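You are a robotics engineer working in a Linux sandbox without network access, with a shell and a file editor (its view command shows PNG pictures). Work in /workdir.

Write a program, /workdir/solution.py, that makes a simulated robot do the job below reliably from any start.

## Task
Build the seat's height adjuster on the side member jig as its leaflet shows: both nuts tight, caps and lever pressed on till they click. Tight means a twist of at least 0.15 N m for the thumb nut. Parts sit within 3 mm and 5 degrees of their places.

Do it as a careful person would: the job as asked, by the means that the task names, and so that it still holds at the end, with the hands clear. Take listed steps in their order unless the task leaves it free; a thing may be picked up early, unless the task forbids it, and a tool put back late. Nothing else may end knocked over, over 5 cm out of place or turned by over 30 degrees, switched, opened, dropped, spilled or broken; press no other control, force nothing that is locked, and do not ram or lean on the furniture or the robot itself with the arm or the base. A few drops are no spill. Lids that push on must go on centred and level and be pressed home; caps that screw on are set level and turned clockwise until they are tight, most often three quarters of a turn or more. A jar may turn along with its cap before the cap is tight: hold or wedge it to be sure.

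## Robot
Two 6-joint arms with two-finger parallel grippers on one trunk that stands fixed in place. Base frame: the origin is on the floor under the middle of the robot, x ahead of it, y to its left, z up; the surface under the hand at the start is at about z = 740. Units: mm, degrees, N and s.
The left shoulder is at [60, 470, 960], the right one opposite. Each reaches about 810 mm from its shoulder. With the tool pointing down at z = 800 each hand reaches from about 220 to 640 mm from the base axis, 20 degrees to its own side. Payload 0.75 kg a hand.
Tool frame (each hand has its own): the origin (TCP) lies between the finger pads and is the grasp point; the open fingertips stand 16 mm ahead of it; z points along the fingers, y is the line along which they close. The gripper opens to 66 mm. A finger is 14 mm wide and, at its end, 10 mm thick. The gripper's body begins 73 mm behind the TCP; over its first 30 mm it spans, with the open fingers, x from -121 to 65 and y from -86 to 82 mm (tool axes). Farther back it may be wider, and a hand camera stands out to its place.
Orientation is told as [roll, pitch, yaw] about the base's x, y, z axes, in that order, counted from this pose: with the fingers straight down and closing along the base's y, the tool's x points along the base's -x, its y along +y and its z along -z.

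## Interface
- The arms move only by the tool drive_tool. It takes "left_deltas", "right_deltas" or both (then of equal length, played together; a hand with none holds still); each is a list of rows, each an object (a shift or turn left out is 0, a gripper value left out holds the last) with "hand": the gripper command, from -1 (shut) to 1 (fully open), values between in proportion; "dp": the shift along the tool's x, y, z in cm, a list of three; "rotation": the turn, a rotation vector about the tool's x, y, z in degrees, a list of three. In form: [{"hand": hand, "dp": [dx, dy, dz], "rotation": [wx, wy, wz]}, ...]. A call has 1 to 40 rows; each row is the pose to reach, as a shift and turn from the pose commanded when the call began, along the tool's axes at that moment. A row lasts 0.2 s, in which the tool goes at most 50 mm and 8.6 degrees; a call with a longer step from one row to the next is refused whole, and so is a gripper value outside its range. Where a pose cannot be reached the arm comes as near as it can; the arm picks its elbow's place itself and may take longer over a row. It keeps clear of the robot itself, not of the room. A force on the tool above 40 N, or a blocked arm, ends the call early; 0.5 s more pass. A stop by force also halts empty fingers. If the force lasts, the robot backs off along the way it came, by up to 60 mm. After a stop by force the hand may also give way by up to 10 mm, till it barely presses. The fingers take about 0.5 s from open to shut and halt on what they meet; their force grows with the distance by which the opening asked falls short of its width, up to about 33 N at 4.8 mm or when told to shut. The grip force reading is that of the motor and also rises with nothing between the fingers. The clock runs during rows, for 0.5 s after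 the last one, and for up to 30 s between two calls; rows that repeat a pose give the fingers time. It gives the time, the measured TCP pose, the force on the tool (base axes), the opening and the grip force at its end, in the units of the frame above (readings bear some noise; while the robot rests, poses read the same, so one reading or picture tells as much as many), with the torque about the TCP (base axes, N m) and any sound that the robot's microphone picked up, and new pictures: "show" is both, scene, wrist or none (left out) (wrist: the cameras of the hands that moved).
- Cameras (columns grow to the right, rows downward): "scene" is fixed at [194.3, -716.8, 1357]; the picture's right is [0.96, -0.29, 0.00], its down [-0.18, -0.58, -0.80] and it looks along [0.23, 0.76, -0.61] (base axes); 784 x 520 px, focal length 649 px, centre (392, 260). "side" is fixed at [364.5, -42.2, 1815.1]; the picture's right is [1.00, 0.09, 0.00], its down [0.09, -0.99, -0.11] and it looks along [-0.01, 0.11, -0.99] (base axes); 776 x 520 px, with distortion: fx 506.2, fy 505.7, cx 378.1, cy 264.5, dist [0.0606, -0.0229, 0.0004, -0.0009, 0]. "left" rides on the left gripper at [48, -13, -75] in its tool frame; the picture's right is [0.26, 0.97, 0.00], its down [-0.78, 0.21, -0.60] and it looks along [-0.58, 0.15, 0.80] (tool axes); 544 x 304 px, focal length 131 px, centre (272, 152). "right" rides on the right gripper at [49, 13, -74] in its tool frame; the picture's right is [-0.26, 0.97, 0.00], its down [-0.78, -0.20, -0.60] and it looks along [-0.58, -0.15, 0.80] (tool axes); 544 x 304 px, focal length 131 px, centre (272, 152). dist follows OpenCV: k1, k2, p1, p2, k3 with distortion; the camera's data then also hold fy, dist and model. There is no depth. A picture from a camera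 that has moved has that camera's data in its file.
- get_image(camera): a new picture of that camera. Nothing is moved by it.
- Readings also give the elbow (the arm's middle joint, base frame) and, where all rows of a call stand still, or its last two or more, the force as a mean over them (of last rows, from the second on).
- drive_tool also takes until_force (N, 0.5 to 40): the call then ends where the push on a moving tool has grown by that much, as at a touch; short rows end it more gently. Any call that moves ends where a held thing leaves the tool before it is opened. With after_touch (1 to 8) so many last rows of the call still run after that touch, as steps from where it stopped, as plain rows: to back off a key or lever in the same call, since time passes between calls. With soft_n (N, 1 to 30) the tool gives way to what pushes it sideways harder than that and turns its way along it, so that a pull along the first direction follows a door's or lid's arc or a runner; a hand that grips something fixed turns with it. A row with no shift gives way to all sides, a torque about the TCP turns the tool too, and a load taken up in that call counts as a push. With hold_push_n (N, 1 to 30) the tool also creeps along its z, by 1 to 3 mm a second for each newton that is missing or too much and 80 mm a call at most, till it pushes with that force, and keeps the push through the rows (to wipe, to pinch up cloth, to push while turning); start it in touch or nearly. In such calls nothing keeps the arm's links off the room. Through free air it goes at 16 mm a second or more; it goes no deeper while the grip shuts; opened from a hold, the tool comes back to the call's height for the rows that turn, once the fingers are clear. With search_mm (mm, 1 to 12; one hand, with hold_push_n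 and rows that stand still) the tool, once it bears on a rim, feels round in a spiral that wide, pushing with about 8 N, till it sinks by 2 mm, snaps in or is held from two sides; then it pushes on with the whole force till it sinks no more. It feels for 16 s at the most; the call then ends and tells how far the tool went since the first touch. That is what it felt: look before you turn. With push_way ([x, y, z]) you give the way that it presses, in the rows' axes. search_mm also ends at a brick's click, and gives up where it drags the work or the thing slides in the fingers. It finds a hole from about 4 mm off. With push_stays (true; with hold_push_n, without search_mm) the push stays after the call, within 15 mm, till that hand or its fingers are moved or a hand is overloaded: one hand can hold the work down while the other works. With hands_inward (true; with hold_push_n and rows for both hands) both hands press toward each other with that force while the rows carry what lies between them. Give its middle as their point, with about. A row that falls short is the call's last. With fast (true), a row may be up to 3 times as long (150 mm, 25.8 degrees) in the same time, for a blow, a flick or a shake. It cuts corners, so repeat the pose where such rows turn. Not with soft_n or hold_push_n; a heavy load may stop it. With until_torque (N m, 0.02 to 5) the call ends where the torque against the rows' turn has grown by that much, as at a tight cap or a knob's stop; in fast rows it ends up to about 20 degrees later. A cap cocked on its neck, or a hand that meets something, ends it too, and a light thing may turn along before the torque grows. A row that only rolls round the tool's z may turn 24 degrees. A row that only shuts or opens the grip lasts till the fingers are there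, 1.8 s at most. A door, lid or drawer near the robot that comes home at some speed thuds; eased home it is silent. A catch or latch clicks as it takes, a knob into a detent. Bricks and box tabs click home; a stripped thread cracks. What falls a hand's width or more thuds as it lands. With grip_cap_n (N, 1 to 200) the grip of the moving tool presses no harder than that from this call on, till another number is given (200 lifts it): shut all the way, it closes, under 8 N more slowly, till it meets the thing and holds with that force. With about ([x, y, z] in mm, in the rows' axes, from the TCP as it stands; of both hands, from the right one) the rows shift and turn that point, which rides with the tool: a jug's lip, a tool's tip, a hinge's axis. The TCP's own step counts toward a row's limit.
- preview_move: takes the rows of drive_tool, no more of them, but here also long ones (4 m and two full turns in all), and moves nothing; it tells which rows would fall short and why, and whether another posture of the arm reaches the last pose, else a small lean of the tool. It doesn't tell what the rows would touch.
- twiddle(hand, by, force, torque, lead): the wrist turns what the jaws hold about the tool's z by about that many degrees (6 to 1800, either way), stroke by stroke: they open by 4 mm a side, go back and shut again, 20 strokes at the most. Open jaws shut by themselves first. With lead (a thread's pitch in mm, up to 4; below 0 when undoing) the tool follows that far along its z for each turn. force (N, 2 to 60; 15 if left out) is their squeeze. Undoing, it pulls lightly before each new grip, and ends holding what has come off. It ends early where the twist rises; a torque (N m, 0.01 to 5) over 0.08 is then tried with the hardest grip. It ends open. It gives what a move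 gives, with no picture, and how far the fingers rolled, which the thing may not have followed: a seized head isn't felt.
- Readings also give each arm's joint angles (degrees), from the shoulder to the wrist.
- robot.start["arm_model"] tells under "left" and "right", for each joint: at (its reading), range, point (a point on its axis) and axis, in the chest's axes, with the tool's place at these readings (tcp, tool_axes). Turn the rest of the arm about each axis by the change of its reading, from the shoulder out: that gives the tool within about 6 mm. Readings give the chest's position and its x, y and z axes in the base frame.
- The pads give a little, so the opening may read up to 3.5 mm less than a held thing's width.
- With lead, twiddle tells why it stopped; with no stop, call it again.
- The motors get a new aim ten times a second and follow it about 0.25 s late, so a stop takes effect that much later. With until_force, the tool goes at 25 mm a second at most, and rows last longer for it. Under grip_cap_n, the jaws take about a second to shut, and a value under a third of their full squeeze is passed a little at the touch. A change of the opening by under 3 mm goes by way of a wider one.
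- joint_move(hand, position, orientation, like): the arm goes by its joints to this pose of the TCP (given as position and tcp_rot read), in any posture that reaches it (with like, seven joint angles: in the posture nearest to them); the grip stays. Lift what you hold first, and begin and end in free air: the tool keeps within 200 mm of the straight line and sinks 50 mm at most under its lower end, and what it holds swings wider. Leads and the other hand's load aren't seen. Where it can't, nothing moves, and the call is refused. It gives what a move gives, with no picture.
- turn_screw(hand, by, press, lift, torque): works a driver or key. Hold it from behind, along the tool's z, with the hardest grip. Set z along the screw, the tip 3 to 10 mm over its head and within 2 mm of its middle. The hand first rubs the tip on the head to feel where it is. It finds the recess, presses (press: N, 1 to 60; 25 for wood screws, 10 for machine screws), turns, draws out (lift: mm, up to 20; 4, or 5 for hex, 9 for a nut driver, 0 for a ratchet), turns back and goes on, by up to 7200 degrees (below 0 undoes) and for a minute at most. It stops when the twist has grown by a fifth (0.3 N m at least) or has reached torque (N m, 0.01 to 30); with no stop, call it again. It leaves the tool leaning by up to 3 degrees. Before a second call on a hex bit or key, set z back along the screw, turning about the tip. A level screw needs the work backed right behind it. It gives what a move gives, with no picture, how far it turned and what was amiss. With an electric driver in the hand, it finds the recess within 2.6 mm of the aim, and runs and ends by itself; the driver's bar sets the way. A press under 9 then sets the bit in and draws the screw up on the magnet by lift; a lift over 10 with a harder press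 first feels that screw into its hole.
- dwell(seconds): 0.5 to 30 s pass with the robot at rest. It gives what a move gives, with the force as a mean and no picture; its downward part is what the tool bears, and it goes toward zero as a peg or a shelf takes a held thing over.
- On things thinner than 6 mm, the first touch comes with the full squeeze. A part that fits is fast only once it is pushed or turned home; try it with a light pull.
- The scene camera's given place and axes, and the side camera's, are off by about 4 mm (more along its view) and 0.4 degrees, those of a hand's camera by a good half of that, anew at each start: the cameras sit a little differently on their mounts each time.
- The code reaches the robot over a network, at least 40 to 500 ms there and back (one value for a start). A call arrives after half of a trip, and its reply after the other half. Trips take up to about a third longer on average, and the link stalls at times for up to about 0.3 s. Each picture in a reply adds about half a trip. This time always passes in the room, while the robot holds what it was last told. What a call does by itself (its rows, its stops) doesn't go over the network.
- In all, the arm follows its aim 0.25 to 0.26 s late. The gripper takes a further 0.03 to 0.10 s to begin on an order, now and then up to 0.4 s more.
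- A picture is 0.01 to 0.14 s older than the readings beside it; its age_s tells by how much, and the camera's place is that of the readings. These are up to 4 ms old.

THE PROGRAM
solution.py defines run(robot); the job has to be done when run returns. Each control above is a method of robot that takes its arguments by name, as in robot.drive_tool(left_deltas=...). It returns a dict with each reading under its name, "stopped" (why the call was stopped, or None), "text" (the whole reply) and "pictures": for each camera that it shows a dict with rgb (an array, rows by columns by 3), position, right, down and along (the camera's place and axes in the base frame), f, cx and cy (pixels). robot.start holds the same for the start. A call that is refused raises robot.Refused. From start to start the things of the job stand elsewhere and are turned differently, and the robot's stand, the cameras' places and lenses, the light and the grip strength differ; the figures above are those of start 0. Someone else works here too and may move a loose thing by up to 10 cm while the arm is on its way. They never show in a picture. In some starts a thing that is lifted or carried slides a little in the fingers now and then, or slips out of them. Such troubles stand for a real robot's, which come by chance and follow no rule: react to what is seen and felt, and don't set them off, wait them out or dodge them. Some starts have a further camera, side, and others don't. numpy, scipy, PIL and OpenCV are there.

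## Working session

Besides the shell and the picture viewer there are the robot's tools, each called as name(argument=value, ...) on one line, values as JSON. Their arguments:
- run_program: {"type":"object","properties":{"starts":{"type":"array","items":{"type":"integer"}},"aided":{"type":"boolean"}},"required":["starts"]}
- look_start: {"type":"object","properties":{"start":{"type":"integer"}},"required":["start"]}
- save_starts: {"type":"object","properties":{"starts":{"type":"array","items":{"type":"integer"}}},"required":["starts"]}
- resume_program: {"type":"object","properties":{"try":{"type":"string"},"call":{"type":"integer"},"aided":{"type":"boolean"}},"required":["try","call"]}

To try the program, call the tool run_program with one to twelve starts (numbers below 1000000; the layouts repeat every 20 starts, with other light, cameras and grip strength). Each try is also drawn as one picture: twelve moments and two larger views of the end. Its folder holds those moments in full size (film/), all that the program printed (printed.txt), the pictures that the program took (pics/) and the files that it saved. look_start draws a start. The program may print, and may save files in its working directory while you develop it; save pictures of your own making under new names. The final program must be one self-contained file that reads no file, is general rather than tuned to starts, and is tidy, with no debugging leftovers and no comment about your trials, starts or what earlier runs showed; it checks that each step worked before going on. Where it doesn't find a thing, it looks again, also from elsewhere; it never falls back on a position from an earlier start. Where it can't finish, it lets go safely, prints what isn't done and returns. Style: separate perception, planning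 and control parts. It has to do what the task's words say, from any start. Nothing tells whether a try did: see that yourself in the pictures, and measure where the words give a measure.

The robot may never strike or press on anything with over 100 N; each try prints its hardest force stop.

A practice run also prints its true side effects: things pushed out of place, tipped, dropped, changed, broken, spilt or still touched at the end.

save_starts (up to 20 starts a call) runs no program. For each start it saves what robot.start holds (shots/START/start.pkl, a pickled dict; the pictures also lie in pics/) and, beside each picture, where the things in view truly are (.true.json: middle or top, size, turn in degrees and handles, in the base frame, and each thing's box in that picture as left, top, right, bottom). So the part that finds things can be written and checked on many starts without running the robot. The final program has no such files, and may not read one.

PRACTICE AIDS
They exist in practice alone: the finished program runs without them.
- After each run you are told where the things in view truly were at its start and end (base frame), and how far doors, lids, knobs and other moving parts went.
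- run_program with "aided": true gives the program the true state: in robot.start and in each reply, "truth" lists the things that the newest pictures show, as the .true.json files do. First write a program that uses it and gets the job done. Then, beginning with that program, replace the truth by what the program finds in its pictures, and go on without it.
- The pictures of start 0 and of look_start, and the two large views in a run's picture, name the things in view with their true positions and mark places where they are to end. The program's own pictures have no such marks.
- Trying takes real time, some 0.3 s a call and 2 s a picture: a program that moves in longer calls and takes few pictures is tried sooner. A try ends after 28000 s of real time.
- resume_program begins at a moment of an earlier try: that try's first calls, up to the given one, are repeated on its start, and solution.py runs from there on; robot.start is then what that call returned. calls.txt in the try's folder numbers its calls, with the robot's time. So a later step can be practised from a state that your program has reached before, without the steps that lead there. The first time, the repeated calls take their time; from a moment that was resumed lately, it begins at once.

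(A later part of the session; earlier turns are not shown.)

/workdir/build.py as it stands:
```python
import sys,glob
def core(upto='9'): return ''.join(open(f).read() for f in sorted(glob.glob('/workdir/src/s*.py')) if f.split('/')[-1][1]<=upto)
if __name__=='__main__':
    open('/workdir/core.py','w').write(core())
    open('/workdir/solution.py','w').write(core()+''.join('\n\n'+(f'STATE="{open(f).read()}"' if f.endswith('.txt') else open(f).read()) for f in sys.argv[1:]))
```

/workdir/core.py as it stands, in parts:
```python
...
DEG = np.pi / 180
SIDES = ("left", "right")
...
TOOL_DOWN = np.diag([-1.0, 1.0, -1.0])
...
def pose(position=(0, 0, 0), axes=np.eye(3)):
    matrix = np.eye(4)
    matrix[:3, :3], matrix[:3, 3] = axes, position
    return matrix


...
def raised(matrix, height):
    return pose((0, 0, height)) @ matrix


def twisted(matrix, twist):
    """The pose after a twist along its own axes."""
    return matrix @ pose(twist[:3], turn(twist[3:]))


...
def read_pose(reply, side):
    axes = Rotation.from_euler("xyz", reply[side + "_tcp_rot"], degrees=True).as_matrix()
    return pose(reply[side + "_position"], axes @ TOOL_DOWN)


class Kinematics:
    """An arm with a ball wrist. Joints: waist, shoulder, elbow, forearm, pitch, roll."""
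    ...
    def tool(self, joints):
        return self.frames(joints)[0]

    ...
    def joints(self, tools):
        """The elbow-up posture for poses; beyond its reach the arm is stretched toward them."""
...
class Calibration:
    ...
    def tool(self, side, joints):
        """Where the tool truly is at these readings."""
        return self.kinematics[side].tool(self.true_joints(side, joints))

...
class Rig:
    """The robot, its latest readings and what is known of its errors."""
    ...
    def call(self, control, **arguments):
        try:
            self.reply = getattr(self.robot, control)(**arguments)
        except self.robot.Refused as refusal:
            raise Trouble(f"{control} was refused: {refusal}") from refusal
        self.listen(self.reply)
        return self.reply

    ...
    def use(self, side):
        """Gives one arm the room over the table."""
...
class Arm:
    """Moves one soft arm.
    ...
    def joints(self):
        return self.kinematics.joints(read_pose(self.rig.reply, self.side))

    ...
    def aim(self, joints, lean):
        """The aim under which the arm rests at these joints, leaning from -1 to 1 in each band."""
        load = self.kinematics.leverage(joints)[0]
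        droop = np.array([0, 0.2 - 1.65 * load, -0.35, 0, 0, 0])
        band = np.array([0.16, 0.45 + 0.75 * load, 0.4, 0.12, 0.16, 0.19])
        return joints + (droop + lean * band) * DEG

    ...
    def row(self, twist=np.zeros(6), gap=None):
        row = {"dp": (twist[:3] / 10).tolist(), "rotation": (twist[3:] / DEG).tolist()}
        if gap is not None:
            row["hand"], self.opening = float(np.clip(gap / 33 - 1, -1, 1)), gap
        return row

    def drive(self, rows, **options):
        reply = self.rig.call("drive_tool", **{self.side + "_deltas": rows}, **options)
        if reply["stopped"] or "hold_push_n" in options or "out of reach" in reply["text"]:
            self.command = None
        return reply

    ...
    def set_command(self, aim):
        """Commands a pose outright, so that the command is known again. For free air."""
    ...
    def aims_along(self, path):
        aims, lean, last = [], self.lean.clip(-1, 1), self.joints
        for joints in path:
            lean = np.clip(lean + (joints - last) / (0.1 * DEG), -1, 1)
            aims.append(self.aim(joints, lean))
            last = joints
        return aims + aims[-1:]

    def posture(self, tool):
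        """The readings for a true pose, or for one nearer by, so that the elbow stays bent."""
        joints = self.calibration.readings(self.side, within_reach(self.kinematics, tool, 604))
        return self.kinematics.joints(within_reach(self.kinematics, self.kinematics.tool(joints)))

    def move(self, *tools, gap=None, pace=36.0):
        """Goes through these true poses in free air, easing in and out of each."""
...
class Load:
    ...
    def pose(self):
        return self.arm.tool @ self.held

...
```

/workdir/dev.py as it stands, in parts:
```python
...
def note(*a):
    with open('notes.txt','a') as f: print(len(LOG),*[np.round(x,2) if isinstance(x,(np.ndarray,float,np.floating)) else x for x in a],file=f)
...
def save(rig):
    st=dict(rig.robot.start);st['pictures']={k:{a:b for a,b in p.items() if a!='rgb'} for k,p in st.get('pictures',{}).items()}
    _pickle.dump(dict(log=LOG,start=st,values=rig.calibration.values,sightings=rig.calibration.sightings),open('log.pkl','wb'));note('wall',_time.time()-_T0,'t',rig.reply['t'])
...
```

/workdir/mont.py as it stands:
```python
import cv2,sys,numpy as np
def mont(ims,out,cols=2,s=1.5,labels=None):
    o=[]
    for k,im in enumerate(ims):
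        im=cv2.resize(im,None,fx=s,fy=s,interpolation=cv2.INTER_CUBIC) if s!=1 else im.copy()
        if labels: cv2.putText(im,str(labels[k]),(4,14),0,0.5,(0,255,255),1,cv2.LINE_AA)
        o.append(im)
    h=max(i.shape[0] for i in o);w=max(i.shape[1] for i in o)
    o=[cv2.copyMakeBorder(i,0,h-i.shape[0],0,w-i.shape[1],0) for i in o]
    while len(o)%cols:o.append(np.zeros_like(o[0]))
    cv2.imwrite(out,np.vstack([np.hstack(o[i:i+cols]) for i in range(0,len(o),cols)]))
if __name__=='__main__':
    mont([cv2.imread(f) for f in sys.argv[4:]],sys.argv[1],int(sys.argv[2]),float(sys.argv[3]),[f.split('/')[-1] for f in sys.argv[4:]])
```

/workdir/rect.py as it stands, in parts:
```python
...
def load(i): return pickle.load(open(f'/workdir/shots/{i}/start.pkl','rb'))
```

```bash
cd /workdir && cat nt.sh f.sh t20.py t18.py t17.py; ls runs | tail -20; sh nt.sh 025_start336 | tail -70
```

```text
grep -v "  track\|  jig\|CHECKPOINT\|  approach\|  drift" runs/$1/notes.txt | sed 's/; the commanded pose is now the measured one//g; s/stopped in row [0-9]* ([a-z]* hand)://g; s/  */ /g' | cut -c1-${2:-190}
grep -v "  jig\|CHECK\|  drift" runs/$1/notes.txt | awk -v a=$2 -v b=$3 '$1>=a && $1<=b' | sed 's/  */ /g; s/; the commanded pose.*//' | cut -c1-${4:-160}
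from dv import *
d,C,V=getrun(sys.argv[1]);lo,hi=int(sys.argv[2]),int(sys.argv[3]);side=sys.argv[4];K=C.kinematics[side]
cmd=None
for i,e in enumerate(d['log']):
    if e['kind']!='call':continue
    a=e['args'];r=e['reply'];rows=a.get(side+'_deltas')
    if e['control']=='joint_move' and a['hand']==side: cmd=pose(a['position'],Rotation.from_euler('xyz',a['orientation'],degrees=True).as_matrix()@TOOL_DOWN)
    elif rows and cmd is not None:
        cmd=twisted(cmd,np.r_[np.array(rows[-1]['dp'])*10,np.array(rows[-1]['rotation'])*DEG])
        if r['stopped'] or 'hold_push_n' in a: cmd=None
    if lo<=i+1<=hi:
        q=K.joints(read_pose(r,side));T=C.tool(side,q);A=Arm.__new__(Arm);A.kinematics=K
        lean=(K.joints(cmd)-A.aim(q,0))/(A.aim(q,1)-A.aim(q,0)) if cmd is not None else ''
        print(i+1,e['control'][:5],len(rows or []),'hub',np.round(carry(T,(0,0,11.5))-C.jig[:3,3],1),'q',np.round(q/DEG,1),'lean',np.round(lean,1) if cmd is not None else '','F',r[side+'_wrist_force'])
from dv import *
d,C,V=getrun(sys.argv[1]);lo,hi=int(sys.argv[2]),int(sys.argv[3]);ims=[]
for i,v in V.items():
    if lo<=i<=hi:
        its=[(KINDS[k].shape,at) for k,at in v.e.get('parts',[])][-1:]
        u=v.pixels(carry(inverse(C.mount(v.side)),np.array([[0,0,25.]])))[0];r=int(sys.argv[4]) if len(sys.argv)>4 else 55
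        im=draw(v,its,int(round(200/r)),(u[0]-r,u[1]-r,u[0]+r,u[1]+r*.6),gamma=.8).copy();cv2.putText(im,str(i),(5,20),0,.7,(0,255,0),2);ims.append(im)
n=3;ims=[cv2.resize(i,ims[0].shape[1::-1]) for i in ims];ims+=[0*ims[0]]*(-len(ims)%n)
cv2.imwrite('v/a.png',np.vstack([np.hstack(ims[i:i+n]) for i in range(0,len(ims),n)]))
import pickle,sys,glob
for n in sorted(glob.glob(sys.argv[1])):
    d=pickle.load(open(n+'/log.pkl','rb'))
    for i,e in enumerate(d['log']):
        if e['kind']=='call':
            x=[l.replace('; the commanded pose is now the measured one','')[:130] for l in e['reply']['text'].split('\n') if not l.startswith(('t:','left_','right_','chest','left joints','right joints','stops so far')) and ('snap' not in l or len(sys.argv)>2)]
            if x: print(n[5:],i+1,e['control'][:5],x)
023_start205
023_start214
023_start215
023_start218
024_start300
024_start302
024_start303
024_start314
024_start315
024_start318
025_start302
025_start314
025_start315
025_start318
025_start321
025_start324
025_start326
025_start327
025_start331
025_start336
245 route [361. 240. 28.] [355. 146. 48.] [354. 128. 61.] [352. 95. 67.]
247 miss [-3.3 1.13 16.84 0.27 2.43 -0.01] held [ 2.73 -0.17 21.73]
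248 entry [ 0.3 0.4 12.18]
249 in [-0.25 0.42 3.51] [ 2.9 -2.1 3.6]
250 down [ 0.47 -0.47 0.8 ] [0.6 0.4 6.9] False
251 push 10 [ 1.68 -1.42 3.79] [-1.8 2.5 15.5] True
255 SEATED cap on the front rail pin False 0.57 [-0.07 0.12 1.21] 1.54 512.5
255 ratchet unit right cost 9.5 tilt 15.0 False [ 574.26 -200.91 739.95]
263 route [ 574. -200. 57.] [ 546. -100. 71.] [510. -55. 112.] [445. -7. 115.]
265 miss [-1.5 -3.47 40.64 -0.12 0.48 0.55] held [ 9.83 -0.08 48.95]
271 entry [ 0.53 -0.03 40.94]
272 in [-0.09 -0.19 34.12] [2.9 2.3 1.1]
273 down [-0.09 -0.54 0.66] [6.1 5.2 8.4] False
276 SEATED ratchet unit False 0.89 [-0.46 -0.16 0.87] [-0.46 0. 0.94] 0.31 559.8
276 nut on the far stud left cost 6.74 tilt 15.0 False [287.91 -53.8 739.99]
288 route [289. -57. 32.] [311. -53. 46.] [372. -38. 56.] [414. -25. 87.] [483. 2. 91.]
290 miss [-1.41 0.03 17.61 -0.38 0.98 0. ] held [ 5.35 -0.26 24.68]
294 entry [-0.03 0.86 13.07]
295 in [-0.7 0.62 10.25] [ 1.6 -1.7 15.3]
297 miss [-1.56 -0.04 14.16 0.03 0.28 -0. ] held [ 5.78 -0.5 25.66]
301 entry [ 0.09 -0.01 14.75]
302 in [ 2.62 -2.43 12.85] [ 8.4 -8.1 12.8]
303 SEARCH [ 6.42 -7.05 8.8 ] [-11.3 12. -0.8] ['the left tool went since the first touch: [3.9, -4.4, -4.3]', ' it sank and bears again, or is held from two sides']
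304 down [ 7.54 -8.02 5.01] [ 9.1 -10.5 9.2] False
310 SEATED nut on the far stud False 0.44 [-0.81 0.4 -2.35] 1.01 627.7
312 SEATED nut on the far stud True 0.24 [-0.31 0.65 -1.36] 0.65 631.4
314 SEATED nut on the far stud True 0.3 [-0.01 0.77 -1.53] 0.8 633.1
331 nut on the far stud right cost 7.59 tilt 15.0 False [ 300.1 -215.78 739.91]
341 route [ 300. -216. 29.] [ 332. -167. 40.] [ 355. -135. 68.] [384. -99. 68.] [422. -57. 68.] [441. -36. 85.] [482. 5. 88.]
343 miss [-6.39 2.59 12.35 -0.31 -0.25 -0. ] held [ 5.36 0.09 22.4 ]
349 entry [-0.94 -0.49 9.97]
350 in [-0.74 -0.44 9.83] [ 7.2 9.4 17.2]
352 miss [-2.4 0.18 13.42 -0.15 0.31 0. ] held [ 5.4 0.14 22.72]
358 entry [-0.88 -0.54 10.62]
359 in [-0.73 -0.56 10.46] [ 3.7 3.9 13.1]
360 SEARCH [1.7 2.21 6.43] [-19.5 -26.2 15.1] ['the right tool went since the first touch: [2.5, 2.6, -3.9]']
360 down [1.7 2.21 6.43] [-19.5 -26.2 15.1] False
360 span 588.36 level 6.54 slant 12.84 left 2102.4
361 TROUBLE the right arm was stopped: the force on the tool passed its limit at 46 N (the readings are from after the stop) 746.2
361 route [486. -3. 87.] [476. -23. 84.] [477. -97. 69.]
362 TROUBLE the right arm was stopped: the held thing left the tool 748.1
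367 SEATED nut on the far stud True 0.93 [0.44 0. 6.45] 0.8 758.5
369 SEATED nut on the far stud True 0.93 [ 0.27 -0.16 6.93] 0.38 760.3
369 nut on the far stud left cost 8.21 tilt 24.0 False [481.53 4.35 802.6 ]
379 span 544.67 level -3.19 slant 22.93 left 2102.4
383 TROUBLE the left arm was stopped: the force on the tool passed its limit at 48 N (the readings are from after the stop) 787.2
388 SEATED nut on the far stud True 0.91 [ 0.69 -0.73 5.93] 0.55 793.6
390 SEATED nut on the far stud True 0.91 [ 0.35 -0.49 6.61] 0.63 795.3
390 nut on the far stud left cost 8.15 tilt 24.0 False [481.59 2.79 801.64]
400 span 542.29 level -4.49 slant 23.59 left 1949.21
404 TROUBLE the left arm was stopped: the force on the tool passed its limit at 68 N (the readings are from after the stop) 817.8
409 SEATED nut on the far stud True 0.88 [ 0.59 -0.62 5.65] 0.59 824.1
411 SEATED nut on the far stud True 0.89 [ 0.68 -0.51 5.62] 0.49 825.9
411 nut on the far stud left cost 8.04 tilt 24.0 False [481.41 2.98 801.38]
420 span 544.38 level -4.24 slant 23.03 left 1794.72
424 TROUBLE the left arm was stopped: the force on the tool passed its limit at 46 N (the readings are from after the stop) 846.1
429 SEATED nut on the far stud True 0.92 [ 0.61 -0.47 5.27] 0.13 852.5
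431 SEATED nut on the far stud True 0.86 [ 0.65 -0.51 5.29] 0.89 854.1
431 nut on the far stud left cost 8.18 tilt 24.0 False [481.66 2.98 801.37]
442 span 543.7 level -3.8 slant 23.2 left 1640.49
443 TROUBLE the left arm was stopped: the force on the tool passed its limit at 40 N (the readings are from after the stop) 873.4
448 SEATED nut on the far stud True 0.87 [ 0.22 -0.11 5.99] 0.58 883.2
450 SEATED nut on the far stud True 0.87 [ 0.51 -0.51 5.38] 1.0 884.9
450 nut on the far stud left cost 8.21 tilt 24.0 False [481.32 3.39 801.67]
460 span 545.41 level -4.25 slant 22.76 left 1640.49
464 TROUBLE the left arm was stopped: the force on the tool passed its limit at 67 N (the readings are from after the stop) 906.9
469 SEATED nut on the far stud True 0.88 [ 0.43 -0.4 4.94] 0.83 913.2
471 SEATED nut on the far stud True 0.86 [ 0.49 -0.4 5.03] 0.56 914.9
471 GAVE UP the nut on the far stud was given up
471 wall 921.89 t 914.9
```

```bash
cd /workdir && cat > t24.py <<'E'
import re,glob,sys,numpy as np
rows=[]
for f in sorted(sum((glob.glob(p+'/notes.txt') for p in sys.argv[1:]),[])):
    name=None;entry=None;k=0
    for l in open(f):
        m=re.match(r'\d+ (.*) (left|right) cost \S+ tilt (\S+)',l)
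        if m: name=m[1].split(' on ')[0];tilt=float(m[3]);k=0;continue
        v=lambda l:[np.array(x.split(),float) for x in re.findall(r'\[([-\d. e]+)\]',l)]
        w=l.split()
        if len(w)<2: continue
        if w[1]=='entry': entry=v(l)[0]
        if w[1]=='in': rows.append((name,f[5:-10],w[0],k,tilt,entry,*v(l)[:2]));k+=1
E0={'bush':20,'toothed link':7.7,'front link':7.7,'cap':10,'ratchet unit':40,'nut':10.5,'lever':12,'hub cap':5}
for n,e in E0.items():
    R=[r for r in rows if r[0]==n]
    ok=np.array([r[6][2]<(9.05 if n=='nut' else max(e-2.5,e/2)) for r in R]);first=np.array([r[3]==0 for r in R])
    d=np.array([r[6][:2]-r[5][:2] for r in R])
    print(n,len(R),'first ok',ok[first].sum(),'/',first.sum(),'later',ok[~first].sum(),'/',(~first).sum(),'entry rms',np.sqrt(np.mean([r[5][:2]@r[5][:2] for r in R])).round(2),'in rms(ok)',np.sqrt(np.mean([r[6][:2]@r[6][:2] for r,o in zip(R,ok) if o])).round(2))
    for r,o in zip(R,ok):
        if not o: print('    ',r[1],r[2],r[3],'tilt',r[4],r[5],r[6],r[7])
E
python3 t24.py 'runs/024*' 'runs/025*'
```

```text
bush 34 first ok 31 / 32 later 2 / 2 entry rms 0.57 in rms(ok) 0.64
     025_start336 53 0 tilt 30.0 [ 0.59  0.36 23.58] [-0.52 -2.72 17.97] [-4.   4.1  8. ]
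toothed link 25 first ok 19 / 21 later 3 / 4 entry rms 0.71 in rms(ok) 0.93
     024_start300 91 0 tilt 12.0 [-0.76 -0.19  8.47] [-0.56 -0.82  5.74] [ 0.4 -0.7  4.1]
     025_start324 141 0 tilt 0.0 [-1.07 -0.05 10.3 ] [ 0.48 -0.2   5.65] [-0.1 -0.7 13.9]
     025_start324 163 3 tilt 0.0 [0.51 0.48 9.5 ] [0.26 0.16 5.37] [-0.2  1.  14.2]
front link 19 first ok 19 / 19 later 0 / 0 entry rms 0.77 in rms(ok) 0.67
cap 71 first ok 65 / 66 later 5 / 5 entry rms 0.61 in rms(ok) 0.62
     024_start315 149 0 tilt 30.0 [-0.23  0.62 11.92] [-0.65 -0.45  7.91] [ 1.6 -1.2  4.7]
ratchet unit 18 first ok 12 / 15 later 1 / 3 entry rms 0.88 in rms(ok) 1.21
     024_start302 233 0 tilt 30.0 [-0.09  0.84 41.27] [ 0.49  1.13 41.02] [-1.4  2.7 10.4]
     025_start315 288 0 tilt 24.0 [ 0.47 -0.82 40.95] [ 0.19 -0.05 39.96] [-1.2  1.5 13. ]
     025_start315 298 1 tilt 24.0 [ 1.12 -0.66 42.32] [ 3.32  0.65 40.75] [-0.9 -1.4  7.9]
     025_start331 259 0 tilt 40.0 [-0.07 -0.31 41.36] [ 0.73  0.45 40.86] [0.2 1.  8.1]
     025_start331 266 1 tilt 40.0 [-0.32  0.93 41.  ] [ 0.72  1.93 40.62] [-2.4 -2.7  9. ]
nut 33 first ok 14 / 23 later 4 / 10 entry rms 0.76 in rms(ok) 0.61
     024_start302 276 0 tilt 3.0 [ 0.17 -2.09 13.17] [ 0.68 -2.59 10.16] [ 3.7 -3.6 10.3]
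     024_start302 359 0 tilt 12.0 [ 0.84 -0.08 14.44] [ 1.69  1.85 11.04] [ 1.3  4.1 11.6]
     024_start302 364 1 tilt 12.0 [-0.08  0.52 13.19] [ 0.81  2.14 12.01] [ 2.6  2.9 11.5]
     024_start303 329 0 tilt 9.0 [-1.15  0.07 10.71] [-0.54  1.22 10.39] [-2.8 -2.4  7.4]
     024_start303 407 0 tilt 3.0 [ 1.06 -0.16 14.83] [1.62 0.14 9.62] [-2.1 -1.3 10.9]
     024_start315 277 0 tilt 15.0 [ 1.00e-02 -6.90e-01  1.37e+01] [ 2.24  1.24 10.42] [10.4 12.  12.1]
     024_start315 282 1 tilt 15.0 [-0.06  0.05 13.82] [ 1.4   1.43 13.24] [5.3 6.4 9.8]
     025_start302 434 0 tilt 12.0 [-0.04  0.89 13.56] [ 1.27  2.85 13.49] [0.1 3.2 9. ]
     025_start302 444 1 tilt 12.0 [-0.63 -0.49 12.35] [-0.51  0.73 10.66] [ 1.   1.9 12.5]
     025_start314 320 0 tilt 15.0 [-0.5  -0.44 13.33] [-0.91 -0.81  9.94] [-6.5 -5.8 10.6]
     025_start314 326 1 tilt 15.0 [ 0.3   0.11 13.52] [0.89 0.72 9.14] [1.6 1.5 8.9]
     025_start336 295 0 tilt 15.0 [-0.03  0.86 13.07] [-0.7   0.62 10.25] [ 1.6 -1.7 15.3]
     025_start336 302 1 tilt 15.0 [ 9.000e-02 -1.000e-02  1.475e+01] [ 2.62 -2.43 12.85] [ 8.4 -8.1 12.8]
     025_start336 350 0 tilt 15.0 [-0.94 -0.49  9.97] [-0.74 -0.44  9.83] [ 7.2  9.4 17.2]
     025_start336 359 1 tilt 15.0 [-0.88 -0.54 10.62] [-0.73 -0.56 10.46] [ 3.7  3.9 13.1]
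lever 12 first ok 8 / 10 later 1 / 2 entry rms 0.73 in rms(ok) 0.89
     024_start302 458 0 tilt 30.0 [ 0.51  0.49 12.13] [ 0.98  0.87 10.  ] [-7.5 -9.4  5.2]
     025_start324 609 0 tilt 0.0 [ 0.41  0.31 12.81] [1.13 0.42 9.92] [-0.2 -0.2  7.6]
     025_start324 619 1 tilt 0.0 [-0.92  0.65 13.09] [-0.98  1.1  10.09] [1.9 1.3 6.2]
hub cap 15 first ok 5 / 10 later 2 / 5 entry rms 1.14 in rms(ok) 0.96
     024_start300 447 0 tilt 18.0 [ 0.04 -0.48  7.56] [0.64 0.68 2.79] [4.2 5.6 9.7]
     024_start300 456 1 tilt 18.0 [-0.23  0.73  6.56] [0.57 1.24 2.89] [1.4 1.6 5.9]
     024_start303 519 0 tilt 9.0 [-2.66  1.31  6.86] [-2.11  2.04  5.12] [ 0.7  1.5 11. ]
     024_start303 529 1 tilt 9.0 [-1.87  1.03  7.82] [-1.31  1.89  4.61] [-4.1 -3.9  9.1]
     024_start318 580 0 tilt 15.0 [-0.13  0.32  6.1 ] [0.55 0.23 3.2 ] [0.9 0.4 8.7]
     025_start324 645 0 tilt 0.0 [ 0.29 -0.53  6.01] [ 0.67 -0.28  2.73] [-4.4 -2.2 10.4]
     025_start324 652 1 tilt 0.0 [-0.63 -0.34  7.6 ] [ 0.7  -0.49  2.6 ] [-0.2 -0.8  9.3]
     025_start327 532 0 tilt 3.0 [0.32 0.3  6.51] [ 0.52 -0.76  3.48] [ 2.5 -1.3  8.3]
```

```bash
cd /workdir && python3 t18.py 025_start336 286 312 45; cat dv.py
```

```text
# offline helpers
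import build,pickle,sys
open('/workdir/core.py','w').write(build.core())
from core import *
from mont import mont
np.set_printoptions(precision=2,suppress=True,linewidth=200)
def shot(s): return pickle.load(open(f'/workdir/shots/{s}/start.pkl','rb'))
def mkview(rep,h,K): return View(rep['pictures'][h],h,K[h].joints(read_pose(rep,h)),rep[h+'_finger_gap'])
def draw(v,items=(),s=3,crop=None,cover=False,gamma=1):
    im=(255*(v.rgb[:,:,::-1]/255.)**gamma).astype(np.uint8)
    if cover: im=im.copy(); im[v.covered>0,0]=150
    im=cv2.resize(im,None,fx=s,fy=s,interpolation=cv2.INTER_CUBIC)
    for i,(sh,at,*o) in enumerate(items):
        P=carry(at,sh.points[v.visible(sh,at,*o)])
        for u in v.pixels(P): cv2.circle(im,tuple(np.round(((u+.5)*s-.5)*16).astype(int).tolist()),14,[(0,255,255),(255,0,255),(255,255,0)][i%3],-1,cv2.LINE_AA,4)
    return im if crop is None else im[int(max(0,crop[1])*s):int(crop[3]*s),int(max(0,crop[0])*s):int(crop[2]*s)]
def getrun(name):
    d=pickle.load(open(f'/workdir/runs/{name}/log.pkl','rb'));st=d['start']
    K={h:Kinematics(st,h) for h in SIDES};C=Calibration(st,K);C.values=d['values'];C.sightings=d['sightings'];V={}
    for i,e in enumerate(d['log']):
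        if e['kind']=='view':
            v=View(e['picture'],e['side'],e['joints'],e['gap']);m=C.mount(v.side);v.cover_fingers(m);v.camera=C.tool(v.side,v.joints)@m;v.e=e;V[i]=v
    return d,C,V
def around(v,p,r=60,s=4,items=(),gamma=.8):
    u=v.pixels(carry(inverse(v.camera),np.array([p],float)))[0];return draw(v,items,s,(u[0]-r,u[1]-r*.75,u[0]+r,u[1]+r*.75),gamma=gamma)
def refit(C,V,fingers=True):
    C.sightings=[];K=C.kinematics
    for h in SIDES:
        for v in [v for v in V.values() if v.side==h and v.gap>60][:3]:
            at,cov=C.expect(h);f=v.fit(Fingers(v.gap),at,cov,(8,6,4,3,2,1.5))
            if f.agreement>.85:C.sightings.append((h,None,f.pose,np.linalg.solve(np.eye(6)+f.information@C.wobble(h,f.pose),f.information),f.pull*0))
    fits=[]
    for v in V.values():
        at,cov=C.expect(v.side,v.joints);f=v.fit(JIG,at,C.wobble(v.side,at)*25,(3,2,1.5))
        if f.agreement>.7 and f.seen>60: fits.append((v,f))
    for v,f in fits:
        blur=np.eye(6)+f.information@C.wobble(v.side,f.pose);C.sightings.append((v.side,v.joints,f.pose,np.linalg.solve(blur,f.information),np.linalg.solve(blur,f.pull)))
    for _ in range(4): C.add(v.side,v.joints,Fit(f.pose))
    for v in V.values(): v.camera=C.tool(v.side,v.joints)@C.mount(v.side)
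def ortho(v,T,z,x0,x1,y0,y1,res=.2,grid=10):
    x,y=np.meshgrid(np.arange(x0,x1,res),np.arange(y1,y0,-res));u=v.pixels(carry(inverse(v.camera)@T,np.dstack([x,y,0*x+z]))).astype(np.float32)
    im=cv2.remap((255*(v.rgb[:,:,::-1]/255.)**.8).astype(np.uint8),u[...,0],u[...,1],cv2.INTER_CUBIC)
    for a in range(int(np.ceil(x0/grid))*grid,x1,grid):
        for b in range(int(np.ceil(y0/grid))*grid,y1,grid): cv2.circle(im,(int((a-x0)/res),int((y1-b)/res)),2 if a==0 or b==0 else 1,(0,0,255),-1)
    return im
```

View /workdir/v/a.png

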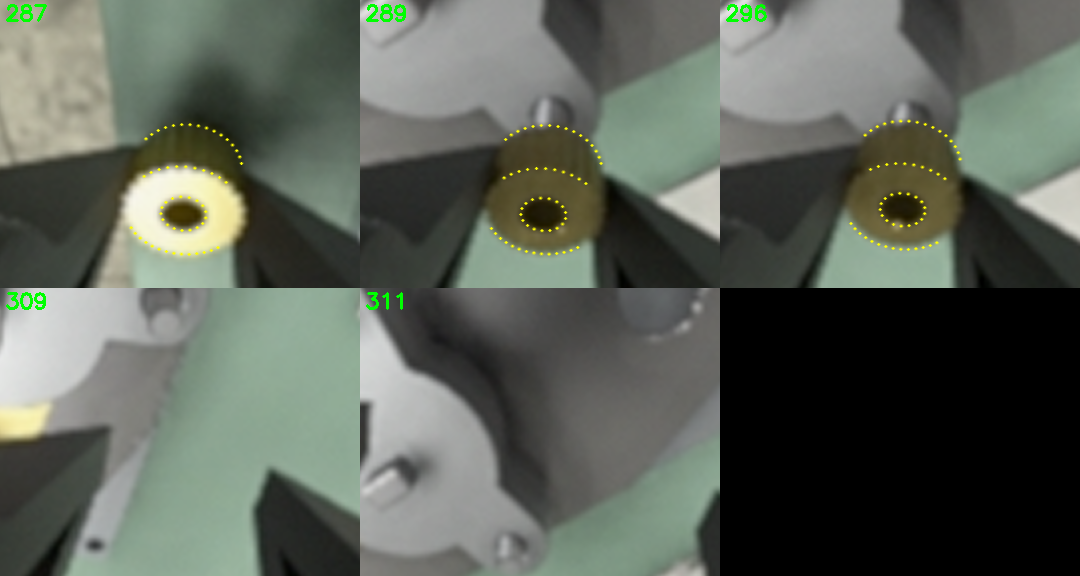

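```bash
cd /workdir && python3 t20.py 025_start336 290 305 left; sh f.sh 025_start336 288 304
```

```text
291 drive 4 hub [66.9 -7.8 78.2] q [-47.4  66.5  35.5  -0.6  62.   -3.6] lean [-0.1  0.8  0.1 -0.4  1.9  0.4] F [6.4, -7.5, 4.8]
292 drive 6 hub [66.6 -8.1 82.8] q [-47.4  66.5  34.5  -0.8  63.3  -3.3] lean [ 1.   0.7  2.  -0.8 -4.1  0.8] F [0.8, -0.8, 4.3]
293 drive 6 hub [66.4 -7.4 80.4] q [-47.3  66.3  35.3  -0.8  62.5  -3. ] lean [ 1.1  0.9 -0.4  0.1  1.  -0.6] F [4.4, -5.3, 6.4]
294 drive 6 hub [67.5 -7.3 83.1] q [-47.3  66.1  35.4  -0.7  62.4  -3.4] lean [ 1.   1.2 -1.3  0.5  2.9 -0.2] F [2.0, -3.2, 2.6]
295 drive 3 hub [66.8 -7.5 80.2] q [-47.3  66.1  35.7  -0.9  61.9  -3. ] lean [ 0.9  1.5  1.   2.4 -3.6 -2.4] F [1.6, -1.7, 15.3]
296 drive 3 hub [66.6 -7.1 85. ] q [-47.3  65.8  35.5  -0.8  62.7  -3.2] lean [ 1.1 -1.  -1.5 -0.4  1.8  0.4] F [-0.7, -0.1, -6.0]
298 drive 5 hub [66.3 -7.5 81.1] q [-47.3  66.5  34.8  -0.9  63.   -3.2] lean [ 1.1  0.6  2.3  0.3 -5.5  0.4] F [-6.5, 6.2, 2.3]
299 drive 6 hub [68.8 -8.  84. ] q [-47.3  66.1  35.1  -0.5  62.3  -3.2] lean [ 1.   1.   0.4 -1.   1.1  0.5] F [9.1, -10.4, 8.5]
300 drive 5 hub [66.4 -7.3 81.7] q [-47.3  66.1  35.5  -1.   62.4  -2.9] lean [ 0.5  1.  -0.2  1.3 -0.  -1.2] F [5.7, -7.8, 9.4]
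301 drive 6 hub [67.8 -8.1 85.6] q [-47.3  66.1  34.7  -0.8  63.   -3.2] lean [ 0.   1.   1.   1.5 -2.3 -0.7] F [-2.6, 3.0, 5.6]
302 drive 4 hub [ 70.1 -10.3  83.8] q [-47.3  66.2  35.1  -0.8  61.5  -3.2] lean [-0.   1.4  1.5  1.1  0.5 -1. ] F [8.4, -8.1, 12.8]
303 drive 3 hub [ 74.  -14.9  79.7] q [-47.1  68.3  31.8  -1.3  62.6  -2.9] lean  F [-11.3, 12.0, -0.8]
304 drive 2 hub [ 75.  -15.7  75.9] q [-47.1  68.3  32.7  -1.2  61.1  -2.9] lean  F [9.1, -10.5, 9.2]
305 drive 2 hub [ 67.8 -20.8  76.3] q [-47.8  68.2  32.8  -1.8  61.3  36.4] lean  F [-5.2, -0.1, 4.7]
288 track 287 thumb nut True 0.89 0.54 [ 0.04 -0.17 0.09] [ 0.37 -0.26 -0. ] z 0.35 gap 20.5
288 route [289. -57. 32.] [311. -53. 46.] [372. -38. 56.] [414. -25. 87.] [483. 2. 91.]
290 track 289 thumb nut True 0.98 0.55 [ 0.11 -0.06 -0.2 ] [-0.45 0.95 0. ] z 73.48 gap 20.5
290 miss [-1.41 0.03 17.61 -0.38 0.98 0. ] held [ 5.35 -0.26 24.68]
291 approach 0 [ 0.64 -0.4 4.82] 0.75
292 approach 1 [ 0.92 -0.11 0.14] 0.93
293 approach 2 [ 1.13 -0.86 2.54] 1.42
294 approach 3 [ 0.03 -0.86 -0.07] 0.86
294 entry [-0.03 0.86 13.07]
295 in [-0.7 0.62 10.25] [ 1.6 -1.7 15.3]
297 track 296 thumb nut True 0.97 0.55 [-0.16 -0.23 -1.05] [ 0.05 0.14 -0. ] z 69.88 gap 20.2
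297 miss [-1.56 -0.04 14.16 0.03 0.28 -0. ] held [ 5.78 -0.5 25.66]
298 approach 0 [ 1.46 -0.67 2.75] 1.6
299 approach 1 [-1.26 -0.14 -0.08] 1.27
300 approach 2 [ 1.34 -0.83 2.16] 1.57
301 approach 3 [-0.09 0.01 -1.75] 0.09
301 entry [ 0.09 -0.01 14.75]
302 in [ 2.62 -2.43 12.85] [ 8.4 -8.1 12.8]
303 SEARCH [ 6.42 -7.05 8.8 ] [-11.3 12. -0.8] ['the left tool went since the first touch: [3.9, -4.4, -4.3]', 'stopped in row 3 (left hand): it sank and bears 
304 down [ 7.54 -8.02 5.01] [ 9.1 -10.5 9.2] False
```

```bash
cd /workdir && python3 t20.py 025_start302 428 448 left;python3 t20.py 024_start315 270 284 right;  sh f.sh 025_start302 425 448 | grep -v approach
```

```text
428 drive 0 hub [-19.7 418.7 198.7] q [  2.6   2.5 110.2  -1.5  67.1   0.3] lean [ 0.7 -0.7  0.4 -1.9  1.   1.4] F [3.3, -0.4, -1.1]
429 dwell 0 hub [-19.7 418.7 198.8] q [  2.6   2.5 110.2  -1.5  67.1   0.3] lean [ 0.7 -0.7  0.5 -1.9  0.9  1.4] F [2.5, 0.4, -0.7]
431 drive 0 hub [-19.8 418.7 199. ] q [  2.6   2.4 110.3  -1.5  67.1   0.3] lean [ 0.7 -0.6  0.3 -1.9  1.2  1.4] F [2.5, 0.0, -1.7]
432 drive 0 hub [-19.8 418.8 199.1] q [  2.6   2.4 110.3  -1.5  67.1   0.3] lean [ 0.6 -0.6  0.3 -1.9  1.1  1.3] F [2.3, 0.2, -1.0]
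433 drive 0 hub [-19.9 418.8 199.2] q [  2.6   2.3 110.3  -1.5  67.1   0.3] lean [ 0.6 -0.6  0.3 -1.9  1.   1.3] F [2.6, 0.0, -1.1]
434 drive 0 hub [-19.9 418.8 199.2] q [  2.6   2.3 110.3  -1.5  67.1   0.3] lean [ 0.6 -0.6  0.3 -1.9  1.   1.3] F [1.9, 0.1, -1.4]
435 drive 0 hub [-19.6 418.8 199.3] q [  2.6   2.4 110.2  -1.5  67.1   0.3] lean [ 0.6 -0.6  0.5 -1.9  0.9  1.3] F [2.6, 0.3, -1.1]
436 dwell 0 hub [-19.6 418.8 199.4] q [  2.6   2.4 110.2  -1.5  67.1   0.3] lean [ 0.6 -0.6  0.5 -1.9  0.7  1.3] F [1.8, -0.3, -2.6]
437 dwell 0 hub [-19.6 418.8 199.5] q [  2.6   2.4 110.2  -1.5  67.2   0.3] lean [ 0.6 -0.6  0.6 -1.9  0.6  1.3] F [1.2, -0.7, -1.8]
438 dwell 0 hub [-19.5 418.8 199.6] q [  2.6   2.3 110.2  -1.5  67.1   0.3] lean [ 0.6 -0.5  0.4 -1.9  1.1  1.3] F [1.8, 1.2, -1.0]
440 drive 0 hub [-19.6 418.8 199.7] q [  2.6   2.3 110.2  -1.5  67.1   0.3] lean [ 0.6 -0.5  0.4 -1.9  1.   1.3] F [2.4, -0.8, -0.9]
441 drive 0 hub [-19.6 418.8 199.8] q [  2.6   2.3 110.2  -1.5  67.1   0.3] lean [ 0.6 -0.5  0.4 -1.9  0.9  1.3] F [1.6, -0.6, -0.9]
442 drive 0 hub [-19.6 418.8 199.8] q [  2.6   2.3 110.2  -1.5  67.1   0.3] lean [ 0.6 -0.5  0.4 -1.9  0.9  1.3] F [1.8, 0.7, -1.1]
443 drive 0 hub [-19.7 418.7 199.8] q [  2.6   2.2 110.2  -1.5  67.1   0.3] lean [ 0.7 -0.5  0.4 -1.9  0.9  1.4] F [1.1, 0.6, -1.2]
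444 drive 0 hub [-19.7 418.7 199.9] q [  2.6   2.2 110.2  -1.5  67.1   0.3] lean [ 0.7 -0.5  0.4 -1.9  0.7  1.4] F [1.6, 0.4, -1.3]
445 drive 0 hub [-19.6 418.8 200.2] q [  2.6   2.2 110.2  -1.5  67.1   0.3] lean [ 0.6 -0.4  0.4 -1.9  1.   1.3] F [2.2, 1.1, 1.3]
446 drive 0 hub [-19.6 418.8 200. ] q [  2.6   2.2 110.3  -1.5  67.1   0.3] lean [ 0.6 -0.4  0.3 -1.9  1.3  1.3] F [1.1, 0.4, 0.8]
447 joint 0 hub [-19.6 418.8 200. ] q [  2.6   2.2 110.3  -1.5  67.1   0.3] lean [ 0.6 -0.4  0.3 -1.9  1.3  1.3] F [0.8, 0.1, 2.0]
448 drive 0 hub [-19.7 418.8 199.9] q [  2.6   2.2 110.3  -1.5  67.    0.3] lean [ 0.6 -0.4  0.3 -1.9  1.4  1.3] F [0.7, 0.3, 0.5]
270 drive 1 hub [ -87.1 -213.9   11.8] q [ 36.8  37.8 107.1  27.   32.  -87.2] lean [-0.5  1.   0.6  0.1 -0.1  0. ] F [0.5, 0.8, 8.2]
272 drive 26 hub [65.7 -6.3 86. ] q [48.4 68.9 28.7 -0.5 67.   7.8] lean [ 0.7  1.1 -0.5 -0.8  1.6  0.8] F [3.5, 2.6, 4.1]
274 drive 4 hub [65.3 -7.  77.3] q [48.4 69.5 29.2 -0.4 66.3  7.7] lean [-0.3  1.1 -1.4 -0.7  2.8 -0. ] F [-12.2, -12.2, -0.2]
275 drive 6 hub [65.7 -6.8 76.1] q [48.4 69.6 29.2 -0.5 66.   7.6] lean [-0.9  1.2 -2.7 -0.9  6.3  0.1] F [3.0, 5.7, 4.6]
276 drive 6 hub [66.7 -6.8 81.1] q [48.4 70.  27.4 -0.6 67.7  7.8] lean [-1.1  0.9  0.7  0.4 -2.  -0.5] F [-1.4, -0.5, 3.4]
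277 drive 3 hub [68.8 -5.  77.9] q [48.3 70.2 27.9 -0.6 66.3  7.8] lean [-0.9  1.1  1.2  0.4  0.8 -0.2] F [10.4, 12.0, 12.1]
278 drive 3 hub [68.8 -5.5 81.3] q [48.3 69.9 27.6 -0.4 66.9  7.8] lean [-0.6 -1.1 -1.7 -0.5  2.9 -0.3] F [3.8, 4.4, -6.0]
280 drive 5 hub [65.7 -6.6 76.1] q [48.6 67.6 33.5 -1.1 62.   8.4] lean [ 0.9  0.8  0.6 -0.8  0.5  0.4] F [11.2, 12.0, 8.7]
281 drive 6 hub [66.1 -6.1 81.1] q [48.7 67.5 32.6 -1.4 63.   8.3] lean [ 0.1  0.8  2.2  2.  -3.9 -0.8] F [1.9, -0.1, 6.7]
282 drive 3 hub [67.5 -4.8 80.5] q [48.7 67.5 32.9 -1.4 62.1  8.2] lean [ 0.2  1.2  2.1  1.7 -2.5 -0.4] F [5.3, 6.4, 9.8]
283 drive 3 hub [70.1 -2.1 71.9] q [48.6 67.5 34.9 -1.2 58.4  8.2] lean  F [18.7, 19.9, 9.2]
284 drive 7 hub [ 66.3 -10.2  66.2] q [ 48.5  67.3  36.   -1.5  59.6 149.5] lean  F [-9.0, -11.7, 8.3]
427 track 426 thumb nut True 0.92 0.5 [-0.41 0.25 -0.15] [-0.4 0.42 0. ] z -1.42 gap 20.0
427 route [ 542. -191. 30.] [457. -71. 45.] [430. -34. 69.] [391. 19. 86.] [363. 56. 89.]
430 track 429 thumb nut True 0.94 0.5 [-0.03 0.17 0.08] [ 0.09 -0.36 0. ] z 73.19 gap 20.0
430 miss [-1.83 0.47 17.58 0.05 -0.03 0. ] held [ 2.68 0.41 22.93]
433 entry [-0.04 0.89 13.56]
434 in [ 1.27 2.85 13.49] [0.1 3.2 9. ]
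439 track 438 thumb nut True 1.0 0.51 [ 0.14 0.17 -0.64] [-0.33 -0.42 -0. ] z 72.95 gap 20.0
439 miss [ 5.21 0.02 17.59 -0.22 -1.05 -0. ] held [ 2.67 0.58 23.59]
443 entry [-0.63 -0.49 12.35]
444 in [-0.51 0.73 10.66] [ 1. 1.9 12.5]
445 SEARCH [0.52 1.99 8.56] [0.8 2.3 4.7] ['the right tool went since the first touch: [0.9, 1.7, -2.1]', 'stopped in row 3 (right hand): it sank and bears agai
445 down [0.52 1.99 8.56] [0.8 2.3 4.7] False
445 span 566.85 level -4.96 slant 11.33 left 2102.4
```

```bash
cd /workdir && cat > t25.py <<'E'
from dv import *
import glob
R=[]
for n in sorted(glob.glob('runs/025*')):
    d=pickle.load(open(n+'/log.pkl','rb'));st=d['start']
    for side in SIDES:
        K=Kinematics(st,side);A=Arm.__new__(Arm);A.kinematics=K;cmd=None;since=0
        for i,e in enumerate(d['log']):
            if e['kind']!='call':continue
            a=e['args'];r=e['reply'];rows=a.get(side+'_deltas');typ=None
            if e['control']=='joint_move' and a['hand']==side: cmd=pose(a['position'],Rotation.from_euler('xyz',a['orientation'],degrees=True).as_matrix()@TOOL_DOWN);typ=0;since=0
            elif rows and cmd is not None:
                tw=np.r_[np.array(rows[-1]['dp'])*10,np.array(rows[-1]['rotation'])*DEG]
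                cmd=twisted(cmd,tw);typ=1 if any(any(x['dp']) or any(x['rotation']) for x in rows) else 2;since+=1
                if r['stopped'] or 'hold_push_n' in a or 'out of reach' in r['text']: cmd=None
            if typ is not None and cmd is not None:
                q=K.joints(read_pose(r,side));R.append((typ,since,q[2]/DEG,*((K.joints(cmd)-A.aim(q,0))/DEG)))
R=np.array(R)
for lo,hi in((15,30),(30,40),(40,55),(55,80),(80,140)):
    for t,nm in enumerate(('joint','drive','still')):
        s=(R[:,0]==t)&(R[:,2]>lo)&(R[:,2]<=hi)
        if s.sum(): print(lo,hi,nm,s.sum(),'mean',R[s,3:].mean(0),'sd',R[s,3:].std(0))
s=(R[:,0]==1)&(R[:,2]<45)
for lo,hi in((1,2),(3,5),(6,10),(11,20),(21,100)):
    u=s&(R[:,1]>=lo)&(R[:,1]<=hi);print('since',lo,hi,u.sum(),R[u,3:].std(0))
E
python3 t25.py
```

```text
15 30 joint 3 mean [ 0.08 -1.48  0.54 -0.09 -0.79 -0.07] sd [0.15 0.37 0.54 0.08 0.72 0.26]
15 30 drive 235 mean [ 0.02  0.99 -0.32 -0.07  0.06  0.04] sd [0.18 0.81 0.85 0.29 0.52 0.37]
15 30 still 28 mean [ 0.02  0.76 -0.1  -0.02 -0.06 -0.01] sd [0.09 0.59 0.4  0.2  0.35 0.4 ]
30 40 joint 13 mean [ 0.    0.32 -0.17 -0.02 -0.07 -0.14] sd [0.14 0.98 0.24 0.08 0.17 0.18]
30 40 drive 250 mean [-0.01  0.89 -0.15 -0.03 -0.03  0.06] sd [0.15 0.83 0.6  0.27 0.42 0.42]
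30 40 still 33 mean [-0.01  0.87  0.02  0.   -0.11 -0.07] sd [0.09 0.44 0.3  0.29 0.29 0.24]
40 55 joint 29 mean [ 0.05 -1.31 -0.21 -0.01 -0.   -0.11] sd [0.11 0.2  0.36 0.13 0.49 0.26]
40 55 drive 758 mean [ 0.02  0.87  0.03 -0.03 -0.08  0.07] sd [0.17 0.74 0.44 0.24 0.33 0.42]
40 55 still 155 mean [ 0.    0.7   0.13  0.   -0.15 -0.05] sd [0.1  0.67 0.27 0.15 0.25 0.2 ]
55 80 joint 15 mean [-0.   -1.36 -0.23  0.02  0.01 -0.04] sd [0.07 0.12 0.17 0.12 0.21 0.17]
55 80 drive 768 mean [-0.    0.7   0.03  0.02 -0.05  0.05] sd [0.15 0.87 0.43 0.23 0.29 0.4 ]
55 80 still 133 mean [ 0.01  0.87  0.09  0.02 -0.07 -0.08] sd [0.1  0.41 0.25 0.17 0.23 0.23]
80 140 joint 23 mean [-0.02 -0.57 -0.09  0.11 -0.01 -0.06] sd [0.13 0.85 0.3  0.16 0.18 0.2 ]
80 140 drive 836 mean [-0.01  0.13  0.16  0.02 -0.04  0.01] sd [0.22 0.97 0.41 0.23 0.3  0.37]
80 140 still 109 mean [ 0.02  0.76  0.16  0.01 -0.11  0.02] sd [0.13 0.41 0.25 0.2  0.18 0.26]
since 1 2 58 [0.12 0.76 0.69 0.14 0.45 0.27]
since 3 5 47 [0.17 1.04 0.58 0.18 0.41 0.28]
since 6 10 58 [0.16 0.9  0.75 0.22 0.45 0.29]
since 11 20 109 [0.14 0.68 0.54 0.2  0.37 0.32]
since 21 100 430 [0.15 0.75 0.63 0.27 0.42 0.47]
```

```bash
cd /workdir && cat build.py && cat > x10.py <<'E'
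def run(robot):
    rig=Rig(robot);arm=rig.use('left');K=arm.kinematics
    for q in ([-40,61,35,0,67,0],[-40,46,70,0,64,0]):
        q=np.array(q)*DEG;goal=K.tool(q)
        arm.move(raised(goal,20),goal)
        def rep(tag):
            note(tag,(arm.tool-goal)[:3,3],(arm.joints-q)/DEG,'lean',arm.lean)
        for k in range(8):
            arm.move(raised(goal,7),goal,pace=7);rep('A')
            rig.call('dwell',seconds=1.);rep('A dwell')
            arm.drive([arm.row()]*2);rep('A still')
            arm.drive([arm.row()]*2);rep('A still')
        for k in range(8):
            for g in (raised(goal,7),goal):
                arm.set_command(arm.aims_along([arm.posture(g)])[-1])
            rep('C')
        for k in range(8):
            arm.move(raised(goal,7),goal,pace=7);rep('D0')
            arm.set_command(K.joints(arm.command));rep('D')
    save(rig)
E
python3 build.py dev.py x10.py
```

```text
import sys,glob
def core(upto='9'): return ''.join(open(f).read() for f in sorted(glob.glob('/workdir/src/s*.py')) if f.split('/')[-1][1]<=upto)
if __name__=='__main__':
    open('/workdir/core.py','w').write(core())
    open('/workdir/solution.py','w').write(core()+''.join('\n\n'+(f'STATE="{open(f).read()}"' if f.endswith('.txt') else open(f).read()) for f in sys.argv[1:]))
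```

run_program(starts=[0])

```text
start 0: the program ran to its end; ended at 167 s after 133 calls; force stops 0; side effects: none; picture: runs/026_start0/film.png
truly, at the start (base frame, mm): pivot bush middle [364.0, 300.0, 745.0], turned 172.0 degrees; pivot bush middle [306.0, 288.0, 745.0], turned -123.0 degrees; front link middle [505.0, 277.0, 755.0], turned -79.0 degrees; toothed link middle [537.0, 100.0, 755.0], turned -79.0 degrees; ratchet unit middle [524.0, -85.0, 760.0], turned -94.0 degrees; retaining cap middle [277.0, 397.0, 747.0], turned 39.0 degrees; retaining cap middle [333.0, 370.0, 747.0], turned -93.0 degrees; retaining cap middle [380.0, 247.0, 747.0], turned 2.0 degrees; retaining cap middle [255.0, 311.0, 747.0], turned -93.0 degrees; thumb nut middle [398.0, -147.0, 748.0], turned -121.0 degrees; thumb nut middle [354.0, -314.0, 748.0], turned 51.0 degrees; height lever middle [569.0, -170.0, 748.0], turned -13.0 degrees; hub cap middle [317.0, -188.0, 747.0], turned -75.0 degrees; link pad middle [523.0, 182.0, 746.0], turned -79.0 degrees; height adjuster leaflet middle [725.0, 135.0, 873.0], turned -90.0 degrees
truly, at the end (base frame, mm): pivot bush middle [364.0, 300.0, 745.0], turned 172.0 degrees; pivot bush middle [306.0, 288.0, 745.0], turned -123.0 degrees; front link middle [505.0, 277.0, 755.0], turned -79.0 degrees; toothed link middle [537.0, 100.0, 755.0], turned -79.0 degrees; ratchet unit middle [524.0, -85.0, 760.0], turned -94.0 degrees; retaining cap middle [277.0, 397.0, 747.0], turned 39.0 degrees; retaining cap middle [333.0, 370.0, 747.0], turned -93.0 degrees; retaining cap middle [380.0, 247.0, 747.0], turned 2.0 degrees; retaining cap middle [255.0, 311.0, 747.0], turned -93.0 degrees;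 thumb nut middle [398.0, -147.0, 748.0], turned -121.0 degrees; thumb nut middle [354.0, -314.0, 748.0], turned 51.0 degrees; height lever middle [569.0, -170.0, 748.0], turned -13.0 degrees; hub cap middle [317.0, -188.0, 747.0], turned -75.0 degrees; link pad middle [523.0, 182.0, 746.0], turned -79.0 degrees; gear middle [380.0, -680.0, 754.0], turned 90.0 degrees; height adjuster leaflet middle [725.0, 135.0, 873.0], turned -90.0 degrees
```

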